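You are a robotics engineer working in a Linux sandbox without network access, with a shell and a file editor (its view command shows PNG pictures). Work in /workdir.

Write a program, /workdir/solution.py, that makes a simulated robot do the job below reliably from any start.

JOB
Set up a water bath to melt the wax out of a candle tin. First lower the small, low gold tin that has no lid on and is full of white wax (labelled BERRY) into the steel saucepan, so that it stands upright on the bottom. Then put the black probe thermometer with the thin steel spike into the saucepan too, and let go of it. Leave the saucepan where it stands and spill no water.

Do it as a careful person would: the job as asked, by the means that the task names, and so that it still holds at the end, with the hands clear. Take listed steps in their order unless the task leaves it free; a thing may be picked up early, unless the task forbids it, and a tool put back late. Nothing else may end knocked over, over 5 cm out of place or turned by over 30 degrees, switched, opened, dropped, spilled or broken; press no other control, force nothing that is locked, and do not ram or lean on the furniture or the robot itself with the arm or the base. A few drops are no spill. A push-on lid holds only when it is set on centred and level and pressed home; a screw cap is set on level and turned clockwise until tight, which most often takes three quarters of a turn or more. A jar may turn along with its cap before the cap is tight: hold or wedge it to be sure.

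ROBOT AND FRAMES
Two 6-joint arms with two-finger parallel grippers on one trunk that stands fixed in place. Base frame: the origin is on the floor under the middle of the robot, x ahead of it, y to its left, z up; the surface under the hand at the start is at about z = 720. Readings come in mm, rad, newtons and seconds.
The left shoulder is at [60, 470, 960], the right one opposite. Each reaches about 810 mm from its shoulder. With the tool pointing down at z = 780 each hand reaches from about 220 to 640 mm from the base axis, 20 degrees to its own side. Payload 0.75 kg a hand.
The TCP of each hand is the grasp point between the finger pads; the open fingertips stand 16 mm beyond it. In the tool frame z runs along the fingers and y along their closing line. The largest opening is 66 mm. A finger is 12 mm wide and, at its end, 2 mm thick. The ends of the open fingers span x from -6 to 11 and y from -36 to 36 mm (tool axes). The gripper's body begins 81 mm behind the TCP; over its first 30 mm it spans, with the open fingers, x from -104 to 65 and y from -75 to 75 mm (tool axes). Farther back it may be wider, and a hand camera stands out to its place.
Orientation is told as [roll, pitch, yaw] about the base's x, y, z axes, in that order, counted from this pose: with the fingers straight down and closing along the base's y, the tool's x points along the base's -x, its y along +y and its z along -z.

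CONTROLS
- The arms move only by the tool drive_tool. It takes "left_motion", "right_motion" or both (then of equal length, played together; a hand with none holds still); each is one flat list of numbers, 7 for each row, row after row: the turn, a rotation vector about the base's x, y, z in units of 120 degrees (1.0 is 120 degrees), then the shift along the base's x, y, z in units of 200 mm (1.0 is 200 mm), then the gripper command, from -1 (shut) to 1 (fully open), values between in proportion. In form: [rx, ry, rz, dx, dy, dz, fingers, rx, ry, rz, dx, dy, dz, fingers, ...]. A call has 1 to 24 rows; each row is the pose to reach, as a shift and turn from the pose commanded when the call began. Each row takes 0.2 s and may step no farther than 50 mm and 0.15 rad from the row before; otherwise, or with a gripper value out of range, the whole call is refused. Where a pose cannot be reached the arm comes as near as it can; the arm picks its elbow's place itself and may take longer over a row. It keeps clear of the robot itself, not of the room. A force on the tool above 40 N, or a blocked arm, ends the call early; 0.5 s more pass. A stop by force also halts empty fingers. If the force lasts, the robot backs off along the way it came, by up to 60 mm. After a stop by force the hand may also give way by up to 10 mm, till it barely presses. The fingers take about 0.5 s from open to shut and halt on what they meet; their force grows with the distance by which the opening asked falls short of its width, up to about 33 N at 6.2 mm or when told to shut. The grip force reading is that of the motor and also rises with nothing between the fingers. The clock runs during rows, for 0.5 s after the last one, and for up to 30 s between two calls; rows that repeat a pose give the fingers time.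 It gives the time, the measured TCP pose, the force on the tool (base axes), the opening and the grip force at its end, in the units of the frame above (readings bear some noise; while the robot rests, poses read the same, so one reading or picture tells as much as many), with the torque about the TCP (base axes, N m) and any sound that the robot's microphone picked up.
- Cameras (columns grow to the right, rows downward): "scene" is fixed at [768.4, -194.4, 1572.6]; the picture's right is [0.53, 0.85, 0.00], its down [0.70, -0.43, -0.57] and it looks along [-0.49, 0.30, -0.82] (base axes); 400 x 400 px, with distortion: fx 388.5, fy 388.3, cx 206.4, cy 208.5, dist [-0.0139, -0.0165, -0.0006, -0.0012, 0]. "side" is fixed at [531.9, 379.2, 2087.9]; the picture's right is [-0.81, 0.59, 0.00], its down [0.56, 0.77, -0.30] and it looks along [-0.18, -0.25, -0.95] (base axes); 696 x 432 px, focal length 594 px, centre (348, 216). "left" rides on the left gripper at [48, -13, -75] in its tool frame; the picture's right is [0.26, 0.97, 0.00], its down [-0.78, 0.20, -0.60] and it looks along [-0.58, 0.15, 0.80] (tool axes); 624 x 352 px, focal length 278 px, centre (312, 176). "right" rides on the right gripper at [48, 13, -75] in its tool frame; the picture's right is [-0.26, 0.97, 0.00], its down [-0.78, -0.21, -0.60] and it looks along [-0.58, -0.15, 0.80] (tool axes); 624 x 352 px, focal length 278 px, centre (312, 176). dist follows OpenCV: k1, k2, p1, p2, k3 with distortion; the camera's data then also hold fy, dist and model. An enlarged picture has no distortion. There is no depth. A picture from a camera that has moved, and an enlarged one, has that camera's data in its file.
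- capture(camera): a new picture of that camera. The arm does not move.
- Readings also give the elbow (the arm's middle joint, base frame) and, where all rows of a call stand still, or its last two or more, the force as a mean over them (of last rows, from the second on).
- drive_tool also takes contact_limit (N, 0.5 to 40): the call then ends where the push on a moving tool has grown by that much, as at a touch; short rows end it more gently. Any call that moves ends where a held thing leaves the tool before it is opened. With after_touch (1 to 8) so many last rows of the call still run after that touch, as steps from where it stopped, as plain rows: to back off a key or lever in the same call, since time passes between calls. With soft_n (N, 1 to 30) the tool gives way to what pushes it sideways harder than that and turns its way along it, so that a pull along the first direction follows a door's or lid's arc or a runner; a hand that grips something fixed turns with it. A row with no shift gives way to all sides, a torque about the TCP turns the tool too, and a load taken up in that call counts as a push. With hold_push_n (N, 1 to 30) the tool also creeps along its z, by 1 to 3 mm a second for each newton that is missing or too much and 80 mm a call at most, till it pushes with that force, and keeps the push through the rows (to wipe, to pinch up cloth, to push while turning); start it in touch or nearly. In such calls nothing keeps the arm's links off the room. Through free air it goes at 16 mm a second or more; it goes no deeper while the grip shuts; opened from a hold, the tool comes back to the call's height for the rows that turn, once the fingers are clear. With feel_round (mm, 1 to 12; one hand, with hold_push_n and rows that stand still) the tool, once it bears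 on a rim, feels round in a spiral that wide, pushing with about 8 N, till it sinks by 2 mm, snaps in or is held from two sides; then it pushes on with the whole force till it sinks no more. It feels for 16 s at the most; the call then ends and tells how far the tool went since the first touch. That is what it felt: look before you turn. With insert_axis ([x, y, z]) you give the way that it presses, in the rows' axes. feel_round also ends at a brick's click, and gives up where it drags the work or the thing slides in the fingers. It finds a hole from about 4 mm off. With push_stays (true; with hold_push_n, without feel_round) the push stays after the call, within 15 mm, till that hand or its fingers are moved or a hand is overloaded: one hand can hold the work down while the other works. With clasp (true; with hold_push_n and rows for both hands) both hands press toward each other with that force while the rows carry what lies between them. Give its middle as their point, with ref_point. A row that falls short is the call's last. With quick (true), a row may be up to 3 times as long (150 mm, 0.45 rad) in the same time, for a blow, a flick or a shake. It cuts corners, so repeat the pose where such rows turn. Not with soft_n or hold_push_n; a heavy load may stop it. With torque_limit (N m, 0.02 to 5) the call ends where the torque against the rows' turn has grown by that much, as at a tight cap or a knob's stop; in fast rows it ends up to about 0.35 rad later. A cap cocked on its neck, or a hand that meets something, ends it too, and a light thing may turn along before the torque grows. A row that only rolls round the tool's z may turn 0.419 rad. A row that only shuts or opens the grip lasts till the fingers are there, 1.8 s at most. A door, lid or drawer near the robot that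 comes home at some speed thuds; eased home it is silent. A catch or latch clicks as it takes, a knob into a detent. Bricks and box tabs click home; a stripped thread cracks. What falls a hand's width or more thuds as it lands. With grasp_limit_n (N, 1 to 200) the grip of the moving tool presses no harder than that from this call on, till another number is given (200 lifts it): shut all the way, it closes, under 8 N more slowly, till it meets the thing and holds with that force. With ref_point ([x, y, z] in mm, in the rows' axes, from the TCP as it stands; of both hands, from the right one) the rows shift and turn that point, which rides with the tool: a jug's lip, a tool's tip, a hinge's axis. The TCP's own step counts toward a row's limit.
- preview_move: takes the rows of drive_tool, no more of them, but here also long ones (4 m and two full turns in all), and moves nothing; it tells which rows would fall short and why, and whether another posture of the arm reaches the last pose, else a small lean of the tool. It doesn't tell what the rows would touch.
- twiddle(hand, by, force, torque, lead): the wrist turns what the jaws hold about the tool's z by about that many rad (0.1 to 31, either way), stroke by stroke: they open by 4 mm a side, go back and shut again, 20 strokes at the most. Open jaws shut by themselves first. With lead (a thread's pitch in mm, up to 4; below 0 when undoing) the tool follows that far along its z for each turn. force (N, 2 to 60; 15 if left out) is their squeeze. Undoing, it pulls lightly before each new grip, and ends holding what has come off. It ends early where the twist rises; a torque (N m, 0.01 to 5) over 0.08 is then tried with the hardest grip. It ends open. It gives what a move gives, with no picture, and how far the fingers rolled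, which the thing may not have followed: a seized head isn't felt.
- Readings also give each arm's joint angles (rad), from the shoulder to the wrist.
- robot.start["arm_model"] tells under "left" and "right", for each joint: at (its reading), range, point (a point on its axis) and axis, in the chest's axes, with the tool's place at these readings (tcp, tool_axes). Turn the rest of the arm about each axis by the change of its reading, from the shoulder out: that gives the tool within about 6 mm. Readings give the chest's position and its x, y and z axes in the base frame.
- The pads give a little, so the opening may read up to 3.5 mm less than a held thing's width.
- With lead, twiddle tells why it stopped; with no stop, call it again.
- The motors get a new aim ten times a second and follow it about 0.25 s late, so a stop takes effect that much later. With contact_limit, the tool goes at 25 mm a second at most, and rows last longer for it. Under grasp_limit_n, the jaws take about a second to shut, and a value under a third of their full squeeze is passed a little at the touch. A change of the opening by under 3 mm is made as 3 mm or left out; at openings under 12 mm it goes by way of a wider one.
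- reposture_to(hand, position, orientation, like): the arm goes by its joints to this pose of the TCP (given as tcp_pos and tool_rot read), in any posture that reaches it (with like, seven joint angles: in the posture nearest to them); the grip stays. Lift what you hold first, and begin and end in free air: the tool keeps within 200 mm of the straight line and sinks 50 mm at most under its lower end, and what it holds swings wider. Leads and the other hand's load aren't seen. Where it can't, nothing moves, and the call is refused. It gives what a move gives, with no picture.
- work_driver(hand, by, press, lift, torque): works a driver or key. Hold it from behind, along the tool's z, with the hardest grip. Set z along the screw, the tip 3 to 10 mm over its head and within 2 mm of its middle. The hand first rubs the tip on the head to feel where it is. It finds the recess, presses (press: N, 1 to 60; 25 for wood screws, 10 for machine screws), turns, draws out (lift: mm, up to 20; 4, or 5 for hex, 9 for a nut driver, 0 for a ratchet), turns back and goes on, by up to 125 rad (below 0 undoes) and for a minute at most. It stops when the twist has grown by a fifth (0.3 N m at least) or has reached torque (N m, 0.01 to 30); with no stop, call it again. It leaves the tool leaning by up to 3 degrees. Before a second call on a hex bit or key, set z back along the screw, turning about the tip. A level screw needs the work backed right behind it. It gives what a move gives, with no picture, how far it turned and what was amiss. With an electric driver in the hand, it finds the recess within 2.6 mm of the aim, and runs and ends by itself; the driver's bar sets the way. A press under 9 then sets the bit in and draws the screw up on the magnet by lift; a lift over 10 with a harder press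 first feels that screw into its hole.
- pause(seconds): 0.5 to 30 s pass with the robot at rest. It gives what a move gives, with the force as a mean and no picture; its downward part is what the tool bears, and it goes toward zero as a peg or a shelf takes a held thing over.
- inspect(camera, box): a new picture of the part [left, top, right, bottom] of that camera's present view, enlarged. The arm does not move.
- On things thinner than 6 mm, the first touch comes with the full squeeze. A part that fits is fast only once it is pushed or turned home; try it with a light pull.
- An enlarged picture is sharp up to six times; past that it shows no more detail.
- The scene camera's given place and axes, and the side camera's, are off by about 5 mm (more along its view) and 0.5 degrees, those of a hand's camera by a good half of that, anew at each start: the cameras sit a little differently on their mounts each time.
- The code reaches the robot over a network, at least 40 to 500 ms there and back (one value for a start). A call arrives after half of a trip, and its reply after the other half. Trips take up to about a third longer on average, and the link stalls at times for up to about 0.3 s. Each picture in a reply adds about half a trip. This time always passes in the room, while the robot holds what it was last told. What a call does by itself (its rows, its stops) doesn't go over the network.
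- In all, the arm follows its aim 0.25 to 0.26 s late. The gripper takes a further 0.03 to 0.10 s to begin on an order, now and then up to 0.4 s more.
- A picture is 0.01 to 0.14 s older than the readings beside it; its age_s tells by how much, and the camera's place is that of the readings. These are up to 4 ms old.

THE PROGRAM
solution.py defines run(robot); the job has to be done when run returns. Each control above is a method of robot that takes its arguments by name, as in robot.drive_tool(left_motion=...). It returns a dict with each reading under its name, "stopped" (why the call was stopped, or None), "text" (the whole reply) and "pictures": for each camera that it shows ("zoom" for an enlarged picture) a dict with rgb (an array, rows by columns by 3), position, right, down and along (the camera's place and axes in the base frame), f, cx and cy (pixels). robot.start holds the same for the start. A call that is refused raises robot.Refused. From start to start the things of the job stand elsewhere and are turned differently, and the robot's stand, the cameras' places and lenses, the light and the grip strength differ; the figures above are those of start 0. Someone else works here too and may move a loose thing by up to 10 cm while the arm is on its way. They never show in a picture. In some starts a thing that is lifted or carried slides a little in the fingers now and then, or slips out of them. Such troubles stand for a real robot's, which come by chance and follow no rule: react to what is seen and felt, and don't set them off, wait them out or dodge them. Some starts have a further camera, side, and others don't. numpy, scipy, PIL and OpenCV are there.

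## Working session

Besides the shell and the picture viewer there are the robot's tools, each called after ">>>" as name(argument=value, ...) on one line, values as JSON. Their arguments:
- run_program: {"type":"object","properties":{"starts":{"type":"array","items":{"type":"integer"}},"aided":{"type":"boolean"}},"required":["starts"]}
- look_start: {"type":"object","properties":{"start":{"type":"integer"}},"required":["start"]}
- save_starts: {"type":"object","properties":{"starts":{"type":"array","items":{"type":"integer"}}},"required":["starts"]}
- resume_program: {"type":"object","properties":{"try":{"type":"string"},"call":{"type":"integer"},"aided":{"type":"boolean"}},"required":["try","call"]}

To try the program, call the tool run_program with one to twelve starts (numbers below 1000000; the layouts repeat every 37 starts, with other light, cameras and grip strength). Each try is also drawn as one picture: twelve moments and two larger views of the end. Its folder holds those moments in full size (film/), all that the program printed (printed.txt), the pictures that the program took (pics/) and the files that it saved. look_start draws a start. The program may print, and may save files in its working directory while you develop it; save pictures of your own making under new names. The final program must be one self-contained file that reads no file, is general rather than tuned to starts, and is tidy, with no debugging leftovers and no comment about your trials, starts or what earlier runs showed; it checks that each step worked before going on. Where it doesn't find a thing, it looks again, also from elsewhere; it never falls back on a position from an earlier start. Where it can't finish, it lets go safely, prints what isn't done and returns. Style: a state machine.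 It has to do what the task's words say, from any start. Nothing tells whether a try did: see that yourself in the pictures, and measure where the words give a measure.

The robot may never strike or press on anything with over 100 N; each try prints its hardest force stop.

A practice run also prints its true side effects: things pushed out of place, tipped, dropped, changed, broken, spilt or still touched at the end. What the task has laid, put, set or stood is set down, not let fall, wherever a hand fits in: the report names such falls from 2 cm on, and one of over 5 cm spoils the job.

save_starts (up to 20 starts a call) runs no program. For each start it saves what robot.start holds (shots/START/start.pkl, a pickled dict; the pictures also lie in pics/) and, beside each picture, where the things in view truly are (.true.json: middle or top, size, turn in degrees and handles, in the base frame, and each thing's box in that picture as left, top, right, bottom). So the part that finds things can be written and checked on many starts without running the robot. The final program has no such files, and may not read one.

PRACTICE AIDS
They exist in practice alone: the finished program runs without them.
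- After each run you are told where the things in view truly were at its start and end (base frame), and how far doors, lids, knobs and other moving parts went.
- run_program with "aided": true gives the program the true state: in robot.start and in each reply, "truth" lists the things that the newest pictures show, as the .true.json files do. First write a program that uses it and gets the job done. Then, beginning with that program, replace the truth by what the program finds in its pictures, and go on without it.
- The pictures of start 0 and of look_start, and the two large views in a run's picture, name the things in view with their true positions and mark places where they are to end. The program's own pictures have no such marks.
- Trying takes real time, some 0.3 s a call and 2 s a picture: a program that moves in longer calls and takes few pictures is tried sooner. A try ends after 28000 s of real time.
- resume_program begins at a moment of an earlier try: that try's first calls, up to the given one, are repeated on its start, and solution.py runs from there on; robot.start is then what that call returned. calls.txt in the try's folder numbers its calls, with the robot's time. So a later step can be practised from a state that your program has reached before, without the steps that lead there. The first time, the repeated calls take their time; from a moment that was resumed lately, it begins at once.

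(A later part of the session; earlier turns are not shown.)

View /workdir/v/m1.png

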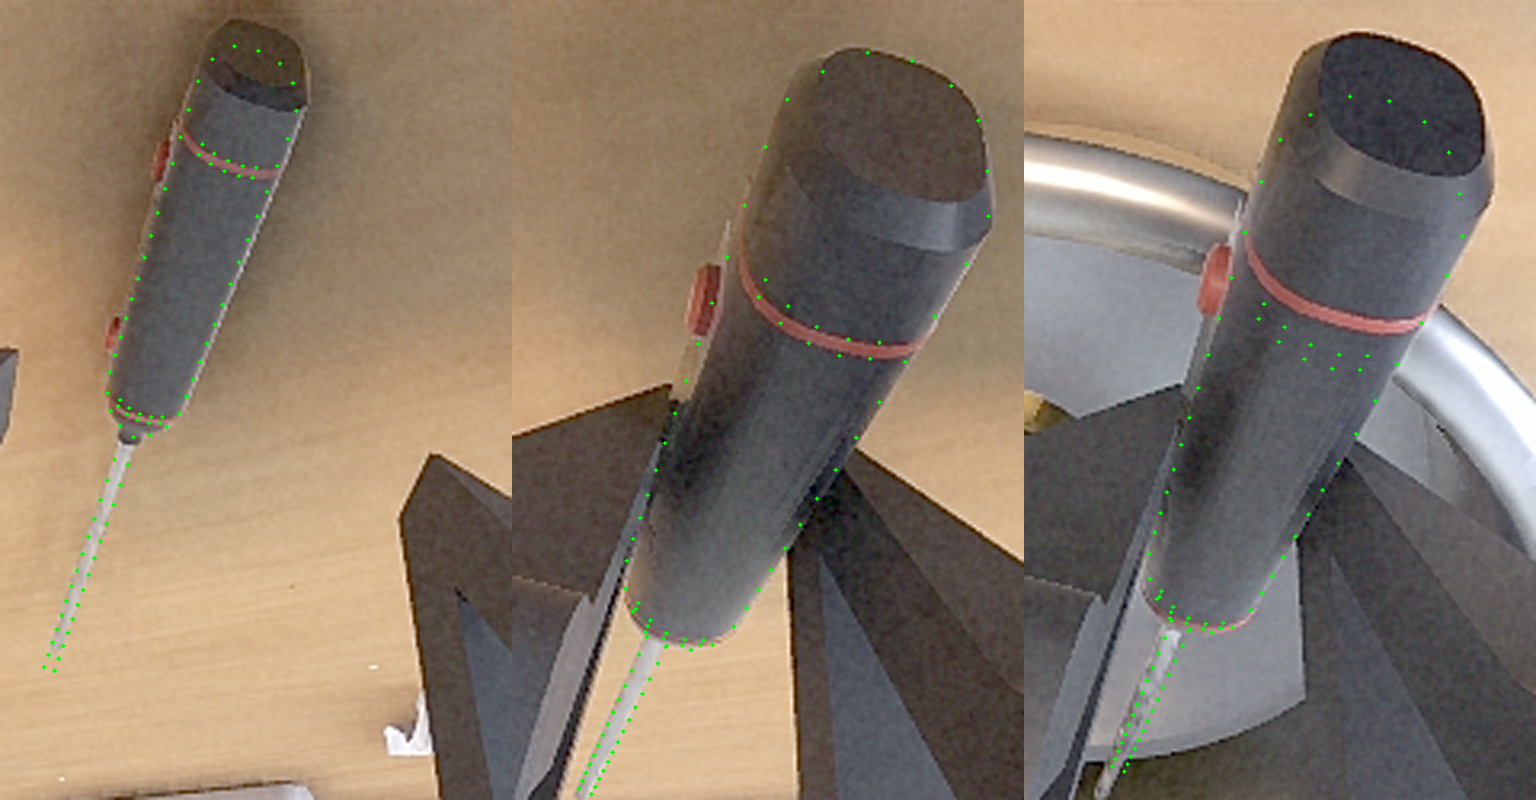

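```bash
cd /workdir && cat mk.sh && wc -l src/*.py && cat src/a_base.py src/b_vision.py
```

```text
#!/bin/bash
cd /workdir; if [ "$1" = final ]; then cat src/[a-y]_*.py > solution.py; else cat src/[a-z]_*.py > solution.py; fi
if [ "$1" = drop ]; then sed -i "s/DROP = None/DROP = \"$2\"/" solution.py; fi
python3 -m py_compile solution.py && wc -l solution.py
  113 src/a_base.py
  489 src/b_vision.py
  212 src/c_arm.py
  264 src/d_plan.py
  439 src/e_job.py
   65 src/z_dev.py
 1582 total
"""Water bath: stand the open candle tin in the saucepan, then lay the thermometer in beside it.

The fixed cameras find the things roughly; each hand then steers by its own camera.
A thing that no single arm can take to the pan is passed on by way of a free place on the table.
Lengths are in mm, angles in rad.
"""
from dataclasses import dataclass
from functools import partial
from itertools import product

import cv2
import numpy as np
from scipy.spatial.transform import Rotation

TABLE = 720.0
AHEAD, ACROSS, UP = np.eye(3)
TOOL_DOWN = np.diag([-1.0, 1.0, -1.0])
DEG = np.pi / 180

FULL_OPENING = 66.0
FINGERTIP = 16.8                 # beyond the TCP
PAD = 3.0                        # the pads' middle, along the tool's x

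PAN_OUTER, PAN_LIP, PAN_INNER = 96.3, 87.0, 83.0         # radii
PAN_RIM, PAN_FLOOR = 87.0, 6.0                           # heights
HANDLE_END = 241.0
TIN_RADIUS, TIN_HEIGHT, WAX_LEVEL = 29.0, 35.0, 21.8
PROBE_LENGTH, PROBE_BODY, PROBE_AXIS = 193.0, 84.0, 8.5
PROBE_GRIP = 40.0                # from its rear end: between the buttons, which the pads must not press


def unit(v):
    return v / np.linalg.norm(v, axis=-1, keepdims=True)


def turn(vector):
    return Rotation.from_rotvec(vector).as_matrix()


def turn_of(axes):
    return Rotation.from_matrix(axes).as_rotvec()


def yawed(angle):
    return turn(np.multiply.outer(np.ravel(angle), UP)).reshape(np.shape(angle) + (3, 3))


def bearing(v):
    return np.arctan2(v[..., 1], v[..., 0])


def wrap(angle):
    return (angle + np.pi) % (2 * np.pi) - np.pi


def combinations(*choices):
    return [grid.ravel().astype(float) for grid in np.meshgrid(*choices, indexing="ij")]


def circle(radius, height, count):
    a = np.arange(count) * 2 * np.pi / count
    return np.stack([radius * np.cos(a), radius * np.sin(a), np.full(count, float(height))], -1)


def drum(radius, height):
    return np.vstack([circle(radius, 0, 24), circle(radius, height, 24)])


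def segment_distance(points, a, b):
    t = np.clip((points - a) @ (b - a) / ((b - a) @ (b - a)), 0, 1)
    return np.linalg.norm(points - a - t[..., None] * (b - a), axis=-1)


@dataclass
class Pose:
    """A frame. A thing's frame lies in the middle of its underside (the thermometer's under its
    grip), with x along the spike or the pan's handle. Arrays of frames can be chained and indexed."""
    at: np.ndarray
    axes: np.ndarray

    def __matmul__(self, other):
        return Pose(self.at + (self.axes @ other.at[..., None])[..., 0], self.axes @ other.axes)

    def __getitem__(self, index):
        return Pose(self.at[index], self.axes[index])

    @staticmethod
    def stack(poses):
        return Pose(np.array([p.at for p in poses]), np.array([p.axes for p in poses]))

    def inverse(self):
        return Pose(-self.at @ self.axes, self.axes.T)

    def points(self, local):
        local = np.asarray(local, float)
        if self.at.ndim > 1:
            return self.at[..., None, :] + local @ np.swapaxes(self.axes, -1, -2)
        return self.at + local @ self.axes.T

    def local(self, points):
        return (points - self.at) @ self.axes

    def shifted(self, by):
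        return Pose(self.at + by, self.axes)

    def raised_to(self, height):
        return self.shifted(max(height - self.at[2], 0) * UP)

    @property
    def yaw(self):
        return float(bearing(self.axes[:, 0]))


# ---------------------------------------------------------------- pictures

LIGHT, PALE, GOLD = np.eye(3)


def camera_of(picture):
    return Pose(np.array(picture["position"], float),
                np.array([picture["right"], picture["down"], picture["along"]], float).T)


class View:
    """A picture and its camera. Its channels tell how much lighter, paler and more golden
    (below zero: redder) than the wooden top each pixel is; hidden pixels are NaN."""

    def __init__(self, picture, camera=None, hidden=()):
        self.camera = camera or camera_of(picture)
        self.focal = np.array([picture["f"], picture.get("fy", picture["f"])], float)
        self.centre = np.array([picture["cx"], picture["cy"]], float) - 0.5
        self.dist = picture.get("dist")
        log = np.log(cv2.GaussianBlur(np.asarray(picture["rgb"], np.float32), (0, 0), 0.7) + 20)
        pale = log[..., 2] - log[..., 0]
        self.channels = np.dstack([log.mean(2), pale, log[..., 1] - log[..., 0] - 0.47 * pale])
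        warm = pale < -0.3
        self.channels -= (np.median(self.channels[warm], axis=0) if warm.mean() > 0.1
                          else np.median(self.channels, axis=(0, 1)) + 0.5 * LIGHT - 0.7 * PALE)
        for solid in hidden:
            self.hide(solid)

    def project(self, points):
        q = self.camera.local(points)
        xy = q[..., :2] / np.maximum(q[..., 2:], 1.0)
        if self.dist is not None:
            k1, k2, p1, p2, k3 = self.dist
            x, y = xy[..., 0], xy[..., 1]
            r2 = np.minimum(x * x + y * y, 1.0)
            gain = 1 + r2 * (k1 + r2 * (k2 + r2 * k3))
            xy = np.stack([x * gain + 2 * p1 * x * y + p2 * (r2 + 2 * x * x),
                           y * gain + p1 * (r2 + 2 * y * y) + 2 * p2 * x * y], -1)
        return xy * self.focal + self.centre

    def hide(self, solid):
        hull = cv2.convexHull(np.round(np.clip(self.project(solid), -9999, 9999)).astype(np.int32))
        mask = cv2.fillConvexPoly(np.zeros(self.channels.shape[:2], np.uint8), hull, 1)
        self.channels[mask > 0] = np.nan

    def sample(self, pixels):
        pixels = np.clip(pixels, -9, 9999).astype(np.float32)
        return cv2.remap(self.channels, pixels[..., 0], pixels[..., 1], cv2.INTER_LINEAR,
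                         borderValue=(np.nan,) * 4)

    def redness(self, points, blur=1):
        """How red the picture is at these points, or within about blur pixels across."""
        red = cv2.dilate(np.nan_to_num(-self.channels @ GOLD).clip(0, 0.3), np.ones((blur, blur)))
        cells = np.clip(np.round(self.project(points)).astype(int) + 1, 0, np.add(red.shape[::-1], 1))
        return np.pad(red, 1)[cells[..., 1], cells[..., 0]]

    def from_above(self, middle, half, step):
        """The picture laid on the level plane through middle: the points and their channels."""
        points = np.pad(square_grid(half, step), ((0, 0), (0, 0), (0, 1))) + middle
        return points, self.sample(self.project(points))


def square_grid(half, step):
    ticks = np.arange(-int(half / step), int(half / step) + 1) * float(step)
    return np.stack(np.meshgrid(ticks, ticks, indexing="ij"), -1)


def ramp(values, low, high):
    """-1 at low, +1 at high, and 0 where nothing is seen."""
    return np.nan_to_num(np.clip(2 * (values - low) / (high - low) - 1, -1, 1)).astype(np.float32)


def foreign(channels):
    """+1 where a pixel is not bare wood, -1 where it is."""
    return np.maximum(ramp(channels @ PALE, 0.12, 0.4), ramp(-channels @ LIGHT, 0.35, 0.8))


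def contrast(image, inside, outside=None):
    """For each place, the image's mean over one pattern less that over another."""
    kernel = inside / inside.sum() - (0 if outside is None else outside / outside.sum())
    return cv2.filter2D(image, -1, kernel.astype(np.float32), borderType=cv2.BORDER_CONSTANT)


def peaks(score, count, apart):
    score = score.copy()
    for _ in range(count):
        i, j = np.unravel_index(np.argmax(score), score.shape)
        yield i, j
        score[max(i - apart, 0):i + apart, max(j - apart, 0):j + apart] = -9


def edge_group(points, inward, channel, width=1.0):
    """Points of an edge, across which the channel rises going inward, over at least width."""
    return np.hstack([points, np.broadcast_to(inward, points.shape),
                      np.tile(np.append(channel, width), (len(points), 1))])


def round_edge(radius, height, channel, width=1.0, count=60):
    return edge_group(circle(radius, height, count), -circle(1.0, 0, count), channel, width)


def outline(corners, eye, channel, width, count):
    """Evenly spaced points on the outline that a convex solid shows to an eye."""
    along = unit(corners.mean(0) - eye)
    right = unit(np.cross(along, AHEAD))
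    flat = (corners - eye) @ np.array([right, np.cross(along, right)]).T / ((corners - eye) @ along)[:, None]
    hull = cv2.convexHull(flat.astype(np.float32), returnPoints=False).ravel()
    hull = corners[np.append(hull, hull[0])]
    sides = np.diff(hull, axis=0)
    run = np.cumsum(np.append(0, np.linalg.norm(np.cross(sides, along), axis=1)))
    at = (np.arange(count) + 0.5) * run[-1] / count
    k = np.searchsorted(run, at) - 1
    points = hull[k] + sides[k] * ((at - run[k]) / np.diff(run)[k])[:, None]
    return edge_group(points, unit(np.cross(points - eye, sides[k])), channel, width)


def crossing_radius(eye, points, height):
    """How far from a thing's axis the lines of sight to these points cross that height."""
    t = (height - eye[2]) / (points[:, 2] - eye[2])
    return np.linalg.norm((eye + t[:, None] * (points[:, :3] - eye))[:, :2], axis=1)


def find_steps(view, pixels, normals, channel, reach, width):
    """The strongest rise of each edge's channel along its normal: offset in pixels and height."""
    span = int(np.ceil(2 * max(reach, 2.0)))
    half = np.clip(np.round(2 * width), 3, 16).astype(int)[:, None]
    pad = span + half.max()
    offsets = np.arange(-pad, pad + 1) * 0.5
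    profile = view.sample(pixels[:, None] + offsets[None, :, None] * normals[:, None])
    profile[..., 1] = np.minimum(profile[..., 1], 0.6)
    profile = np.einsum("ntc,nc->nt", profile, channel)
    sums, gaps = np.cumsum(np.nan_to_num(profile), 1), np.cumsum(np.isnan(profile), 1)
    rows, at = np.arange(len(pixels))[:, None], np.arange(pad - span, pad + span + 1)[None]
    before = np.maximum(at - half - 1, 0)
    rise = (sums[rows, at + half] - sums[rows, at] - sums[rows, at - 1] + sums[rows, before]) / half
    rise[gaps[rows, at + half] > gaps[rows, before]] = np.nan
    seen = np.isfinite(rise[:, span - 2:span + 3]).all(1)
    rise = np.nan_to_num(rise)
    best = np.clip(np.argmax(rise * (1 - 0.4 * np.linspace(-1, 1, 2 * span + 1) ** 2), 1), 1, 2 * span - 1)
    a, b, c = (rise[rows[:, 0], best + k] for k in (-1, 0, 1))
    return 0.5 * (best - span + np.clip(0.5 * (a - c) / np.minimum(a - 2 * b + c, -1e-6), -1, 1)), b, seen


@dataclass
class Fit:
    pose: Pose
    support: float               # the share of the edges in view that were found
    seen: float                  # the share of the edges that were in view
    stray: float                 # how far it lies from its start, in units of the spread

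    def merit(self):
        return self.support + 0.3 * self.seen


def fit_edges(view, edges, start, spread, reaches):
    """Move a model from start till its edges lie on the picture's. spread is how far it may
    be off along and about its own axes, reaches how far each round searches."""
    def posed(x):
        return start @ Pose(x[:3] * spread[:3], turn(x[3:] * spread[3:]))

    def misses(x):
        return np.sum((view.project(posed(x).points(points)) - pixels) * normals, 1) - offsets

    spread, x = np.asarray(spread, float), np.zeros(6)
    for reach in reaches:
        pose = posed(x)
        model = edges(pose.local(view.camera.at))
        points = model[:, :3]
        pixels = view.project(pose.points(points))
        normals = unit(view.project(pose.points(points + 0.1 * model[:, 3:6])) - pixels)
        scale = view.focal[0] / np.median(view.camera.local(pose.points(points))[:, 2].clip(20))
        offsets, rise, seen = find_steps(view, pixels, normals, model[:, 6:9], reach * scale, model[:, 9] * scale)
        strength = np.clip((rise - 0.03) / 0.05, 0, 1) * seen
        noise = max(0.7, 0.15 * scale, reach * scale / 4)
        for _ in range(4):
            miss = misses(x)
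            slope = np.stack([(misses(x + d) - miss) / 1e-3 for d in np.eye(6) * 1e-3], 1)
            weight = strength / (noise ** 2 + miss ** 2)
            x = x - np.linalg.solve(slope.T @ (slope * weight[:, None]) + np.eye(6), slope.T @ (weight * miss) + x)
    found = strength * (np.abs(misses(x)) < max(1.2, 0.5 * scale * reaches[-1]))
    return Fit(posed(x), found.sum() / max(seen.sum(), 1), seen.mean(), np.abs(x[:3]).max())


class Thing:
    """How a thing looks: rough places for it in a view, and the edges of its model as an eye sees them."""

    @classmethod
    def models(cls):
        return [cls.edges]

    @staticmethod
    def other_side():
        return None

    @staticmethod
    def plausible(view, fit):
        return True

    @staticmethod
    def variants(pose):
        return [pose]

    @staticmethod
    def spread(height, tilt):
        """For fit_edges, of a thing that stands level, given the doubt in the camera's height and tilt."""
        return [15, 15, height, tilt, tilt, 0]

    @staticmethod
    def is_aloft(pose):
        return False

    @classmethod
    def levelled(cls, pose):
        if cls.is_aloft(pose):
            return pose
        return Pose(pose.points(cls.middle * UP) - cls.middle * UP, yawed(pose.yaw))


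class Pan(Thing):
    name, size, middle = "saucepan", 135.0, 85.0
    reaches, least_support = (14, 10, 6, 4, 3), 0.4

    @staticmethod
    def candidates(view, near, half, count):
        points, channels = view.from_above(near + (PAN_RIM - 2) * UP, half + 110, 3)
        steel, r = ramp(channels @ PALE, 0.15, 0.45), np.linalg.norm(square_grid(112, 3), axis=-1)
        around = (r > 99) & (r < 112)
        score = contrast(steel, r < 90, around) + contrast(steel, (r > 80) & (r < 94), around)
        return [Pose(points[k] - (PAN_RIM - 2) * UP, np.eye(3)) for k in peaks(score, count, 20)]

    @staticmethod
    def edges(eye):
        water = round_edge(82.0, 15.0, 0.5 * LIGHT, 2.0)
        return np.vstack([round_edge(PAN_OUTER, PAN_RIM - 2, PALE, 3.0, 120),
                          water[crossing_radius(eye, water, PAN_RIM) < 80]])

    @staticmethod
    def plausible(view, fit):
        """A short piece of its rim is like many another edge, so it has to match well."""
        return fit.support > 0.65 - 0.25 * fit.seen

    @staticmethod
    def solids(spare):
        handle = product((PAN_OUTER - 10, HANDLE_END + spare), (-17 - spare, 17 + spare), (65, PAN_RIM + 5))
        return [drum(PAN_OUTER + spare, PAN_RIM), list(handle)]

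    @staticmethod
    def with_handle(view, pose):
        """The pose turned to the handle: a narrow strip off the rim that is unlike the wood beside it."""
        angles = np.arange(180) * 2 * DEG
        strip = np.array([[[r, y, 75.0 + 0.06 * (r - 100)] for r in range(106, 235, 4)]
                          for y in (-34, -27, -7, 0, 7, 27, 34)], float)
        points = pose.at + np.einsum("aij,yrj->ayri", yawed(angles), strip)
        channels = view.sample(view.project(points.reshape(180, -1, 3))).reshape(points.shape)
        unlike = np.nan_to_num(np.minimum(np.abs(channels @ LIGHT) + np.abs(channels @ PALE), 0.7), nan=0.3)
        rough = np.nan_to_num(np.minimum(np.abs(np.diff(channels[:, 2:5] @ LIGHT, axis=2)), 0.3))
        score = unlike[:, 2:5].mean((1, 2)) - 0.7 * unlike[:, [0, 1, 5, 6]].mean((1, 2)) + 3 * rough.mean((1, 2))
        return Pose(pose.at, yawed(angles[np.argmax(score)]))


class Tin(Thing):
    name, size, middle = "candle tin", 70.0, 30.0
    reaches, least_support = (5, 3, 2, 1.5, 1.2), 0.6

    @staticmethod
    def candidates(view, near, half, count):
        points, channels = view.from_above(near + 30 * UP, half + 36, 1.5)
        wax = np.minimum(ramp(channels @ PALE, 0.1, 0.4), ramp(channels @ LIGHT, -0.9, -0.5))
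        metal = np.maximum(ramp(channels @ GOLD, 0.0, 0.1), ramp(-channels @ PALE, -0.2, 0.2))
        r = np.linalg.norm(square_grid(36, 1.5), axis=-1)
        score = contrast(wax, r < 20) + contrast(metal, (r > 26) & (r < 31))
        return [Pose(points[k] - 30 * UP, np.eye(3)) for k in peaks(score, count, 20)]

    @staticmethod
    def edges(eye):
        rim, lip, wax = (round_edge(28.65, TIN_HEIGHT, 1.5 * GOLD, 0.7), round_edge(27.65, TIN_HEIGHT, PALE),
                         round_edge(28.7, WAX_LEVEL, PALE))
        return np.vstack([rim[crossing_radius(eye, rim, WAX_LEVEL) > 29.8],
                          lip[crossing_radius(eye, lip, WAX_LEVEL) < 27.4],
                          wax[crossing_radius(eye, wax, TIN_HEIGHT) < 27.2]])

    @staticmethod
    def plausible(view, fit):
        """It shows white wax where a lid would be golden."""
        wax = np.vstack([circle(radius, WAX_LEVEL, 12) for radius in (8, 14, 20)])
        golden = view.sample(view.project(fit.pose.points(wax))[None])[0] @ GOLD
        return np.sum(golden > 0.07) <= np.sum(golden < 0.07)

    @staticmethod
    def solids(spare):
        return [drum(TIN_RADIUS + spare, TIN_HEIGHT)]


class Probe(Thing):
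    name, size, middle = "thermometer", 160.0, 10.0
    reaches, least_support = (5, 3, 2, 1.5, 1.2), 0.66
    REAR = np.array([-PROBE_GRIP, 0, PROBE_AXIS])
    TIP = np.array([PROBE_LENGTH - PROBE_GRIP, 0, PROBE_AXIS])
    RINGS, BUTTONS = (11.7, 68.2), (20.6, 58.0)
    FLAT, ON_SIDE = np.array([[1, 10.5, PROBE_AXIS], [1, PROBE_AXIS, 10.5]])     # what BODY is scaled by
    BODY = np.vstack([np.roll(circle(share, along, 24), 1, 1)
                      for along, share in ((0, 0.72), (3.5, 0.97), (8, 1), (70, 1), (74, 0.85), (80, 0.35))])

    @staticmethod
    def candidates(view, near, half, count):
        points, channels = view.from_above(near + 10 * UP, half + 110, 2)
        body = ramp(channels @ PALE, 0.15, 0.45) + 0.3 * ramp(-channels @ LIGHT, 0.3, 0.9)
        red = np.nan_to_num(np.clip(-channels @ GOLD, 0, 0.3)).astype(np.float32)
        steel = np.nan_to_num(np.clip(channels @ PALE, 0, 0.6)).astype(np.float32)
        grid, angles, scores = square_grid(120, 2), np.arange(60) * 6 * DEG, []
        for angle in angles:
            s = grid @ [np.cos(angle), np.sin(angle)] + PROBE_GRIP
            w = np.abs(grid @ [-np.sin(angle), np.cos(angle)])
            core, along = (s > 1) & (s < 78) & (w < 8), (s > 90) & (s < 160)
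            around = (s > -16) & (s < 96) & (w < 19) & ((w > 13) | (s < -3) | ((s > 81) & (w > 6)))
            scores.append(contrast(body, core, around) + 5 * contrast(red, core)
                          + 4 * contrast(steel, along & (w < 3.5), along & (w > 5) & (w < 11)))
        best = np.argmax(scores, 0)
        return [Pose(points[k] - 10 * UP, yawed(angles[best[k]])) for k in peaks(np.max(scores, 0), count, 25)]

    @staticmethod
    def variants(pose):
        """Its body is much alike from either end, and a small error in height slides it along."""
        turned = Pose(pose.points([80 - 2 * PROBE_GRIP, 0, 0]), pose.axes @ yawed(np.pi))
        return [p.shifted(s * p.axes[:, 0]) for p in (pose, turned) for s in (0, -5, 5, -10, 10)]

    @staticmethod
    def spread(height, tilt):
        return [15, 15, height, 0, tilt, 0.1]

    @staticmethod
    def contour(eye, girth=FLAT):
        return outline(Probe.REAR + Probe.BODY * girth, eye, 0.5 * (PALE - LIGHT), 1.5, 40)

    @staticmethod
    def spike(eye, gleam):
        side = unit(np.cross(AHEAD, eye - Probe.REAR))
        axis = Probe.REAR + np.linspace(92, 188, 14)[:, None] * AHEAD
        return np.vstack([edge_group(axis + 1.7 * out, -out, 0.7 * PALE + gleam * LIGHT) for out in (side, -side)])

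    @staticmethod
    def rings(eye, girth=FLAT):
        facing = np.arctan2(eye[2] - PROBE_AXIS, eye[1]) + np.linspace(-0.6, 0.6, 5)
        arc = Probe.REAR + np.stack([0 * facing, np.cos(facing), np.sin(facing)], -1) * (girth - 0.2)
        return np.vstack([edge_group(arc + (ring + 0.9 * sign) * AHEAD, -sign * AHEAD, -GOLD, 0.7)
                          for ring in Probe.RINGS for sign in (1, -1)])

    @staticmethod
    def face():
        """The grey panel and the two red buttons."""
        groups = [round_edge(3.2, 9.0, -GOLD, 1.0, 8) + np.pad(s * AHEAD, (0, 7)) for s in Probe.BUTTONS]
        for sign in (1, -1):
            side = np.linspace([18, 6.3 * sign, 8.5], [61, 6.3 * sign, 8.5], 6)
            end = np.linspace([39.3 + 23.7 * sign, -4.5, 8.5], [39.3 + 23.7 * sign, 4.5, 8.5], 3)
            groups += [edge_group(side, -sign * ACROSS, 0.3 * LIGHT, 0.5),
                       edge_group(end, -sign * AHEAD, 0.3 * LIGHT, 0.5)]
        return np.vstack(groups) + np.pad(Probe.REAR, (0, 7))

    @staticmethod
    def edges(eye):
        return np.vstack([Probe.contour(eye), Probe.spike(eye, 0.3), Probe.rings(eye), Probe.face()])

    @staticmethod
    def other_side():
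        return ProbeRolled

    @staticmethod
    def solids(spare):
        return [Probe.REAR + list(product((-spare, end + spare), (-y - spare, y + spare), (-z, z)))
                for end, y, z in ((PROBE_BODY, 10.5, PROBE_AXIS), (PROBE_LENGTH, 2, 2))]

    @staticmethod
    def shows_buttons(view, pose):
        spots = [[s + ds, y, 9] for s in Probe.BUTTONS for ds in (-2, 0, 2) for y in (-3, 0, 3)]
        return view.redness(pose.points(Probe.REAR + spots)).max() > 0.2

    @staticmethod
    def is_aloft(pose):
        return abs(pose.axes[2, 0]) > 0.25


class ProbeAloft(Probe):
    """The thermometer off the table. Against the pan its outline is faint, and its spike dark or bright."""
    least_support = 0.5

    @staticmethod
    def edges(eye, gleam=0.3):
        return np.vstack([Probe.spike(eye, gleam), Probe.rings(eye), Probe.face()])

    @classmethod
    def models(cls):
        return [partial(cls.edges, gleam=gleam) for gleam in (0.3, -0.3)]

    @staticmethod
    def variants(pose):
        return [pose.shifted(pose.axes @ (x, y, 0)) for x, y in ((0, 0), (-6, 0), (6, 0), (0, -6), (0, 6))]

    @staticmethod
    def likeliest(view, poses, count):
        """Of many poses, those that are not seen end on and have both rings on red pixels."""
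        marks = Probe.REAR + [[s, y, z] for s in Probe.RINGS for y, z in ((-6, 6.8), (0, 8.3), (6, 6.8))]
        red = view.redness(poses.points(marks), 3).reshape(-1, 2, 3).mean(2).min(1)
        red[np.abs(np.sum(unit(poses.at - view.camera.at) * poses.axes[..., 0], -1)) > 0.85] = 0
        return [poses[k] for k in np.argsort(-red)[:count] if red[k] > 0.07]


class ProbeRolled(ProbeAloft):
    """The thermometer as it may lie after a fall: face down, or on its side."""
    least_support = 0.42

    @staticmethod
    def edges(eye, gleam=0.3, girth=Probe.FLAT):
        return np.vstack([Probe.contour(eye, girth), Probe.spike(eye, gleam), Probe.rings(eye, girth)])

    @classmethod
    def models(cls):
        return [partial(edges, girth=girth) for edges in super().models() for girth in (cls.FLAT, cls.ON_SIDE)]

    @staticmethod
    def other_side():
        return None

    @staticmethod
    def plausible(view, fit):
        tops = [[s, 0, z] for s in Probe.RINGS for z in (8.3, 10.3)]
        ringed = view.redness(fit.pose.points(Probe.REAR + tops), 3).max() > 0.08
        return fit.support > 0.8 - 0.4 * fit.seen and ringed and not Probe.shows_buttons(view, fit.pose)


def best_fit(view, thing, starts, spread, least_seen=0.25):
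    """The best of the fits from these starting poses, or None if none is borne out by the picture."""
    while thing:
        fits = [fit_edges(view, edges, start, spread, thing.reaches) for edges in thing.models() for start in starts]
        fits = [fit for fit in fits if fit.seen > least_seen and fit.support > thing.least_support
                and fit.stray < 3.2 and thing.plausible(view, fit)]
        if fits:
            return max(fits, key=Fit.merit)
        thing = thing.other_side()
    return None


def better(fit, rival):
    """The fit, unless its rival is clearly better. Either may be None."""
    return rival if fit is None or (rival and rival.merit() > fit.merit() + 0.08) else fit


def locate(view, thing, near, half, spread, count=2):
    """The fit of a thing that stands within about half of near, or None."""
    for rough in thing.candidates(view, near, half, count):
        fit = best_fit(view, thing, thing.variants(rough), spread)
        if fit:
            return fit
    return None


def finger_solids(opening):
    """Corners of the two fingers in the tool frame, with a little to spare."""
    corners = np.array([[10, -0.3, 17.6], [-2.6, -0.3, 17.6], [8.5, 5, 17], [22.2, 32, -50],
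                        [-27, 6.2, -50], [-27, 32, -50], [22.2, 6.2, -50], [-2.6, 5, 17]])
    return [(corners + [0, opening / 2, 0]) * [1, sign, 1] for sign in (1, -1)]


def finger_edges(opening):
    groups = []
    for sign in (1, -1):
        for a, b, inward, count in (((7.71, 4.37, 16), (13.51, 16.04, -12), (-1, 0, 0), 14),
                                    ((9.3, 0.31, 16.71), (-1.85, 0.31, 16.91), (0, 0, -1), 6),
                                    ((-1.85, 0.31, 16.91), (-20.62, 5.49, -35), (1, 0, 0), 14)):
            line = np.linspace(a, b, 100)[np.linspace(12, 88, count).astype(int)] + [0, opening / 2, 0]
            groups.append(np.hstack([line, np.tile(unit(np.subtract(b, a)), (count, 1)), np.tile(inward, (count, 1))])
                          * np.tile([1, sign, 1], 3))
    return np.vstack(groups)


def true_mount(picture, nominal, opening):
    """Where a hand's camera sits in the tool frame, from the outline of the fingers in its picture."""
    view, model = View(picture, nominal), finger_edges(opening)

    def edges(eye):
        normal = unit(np.cross(model[:, 3:6], model[:, :3] - eye))
        normal *= np.sign(np.sum(normal * model[:, 6:], 1))[:, None]
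        return edge_group(model[:, :3], normal, 0.3 * (PALE - LIGHT), 0.4)

    about_camera = Pose(nominal.at, np.eye(3))
    fit = fit_edges(view, lambda eye: edges(eye + nominal.at) - np.pad(nominal.at, (0, 7)), about_camera,
                    [2.5, 2.5, 2.5] + [0.2 * DEG] * 3, (7, 5, 3, 2, 1, 0.7))
    return about_camera @ fit.pose.inverse() @ nominal if fit.support > 0.5 else None
```

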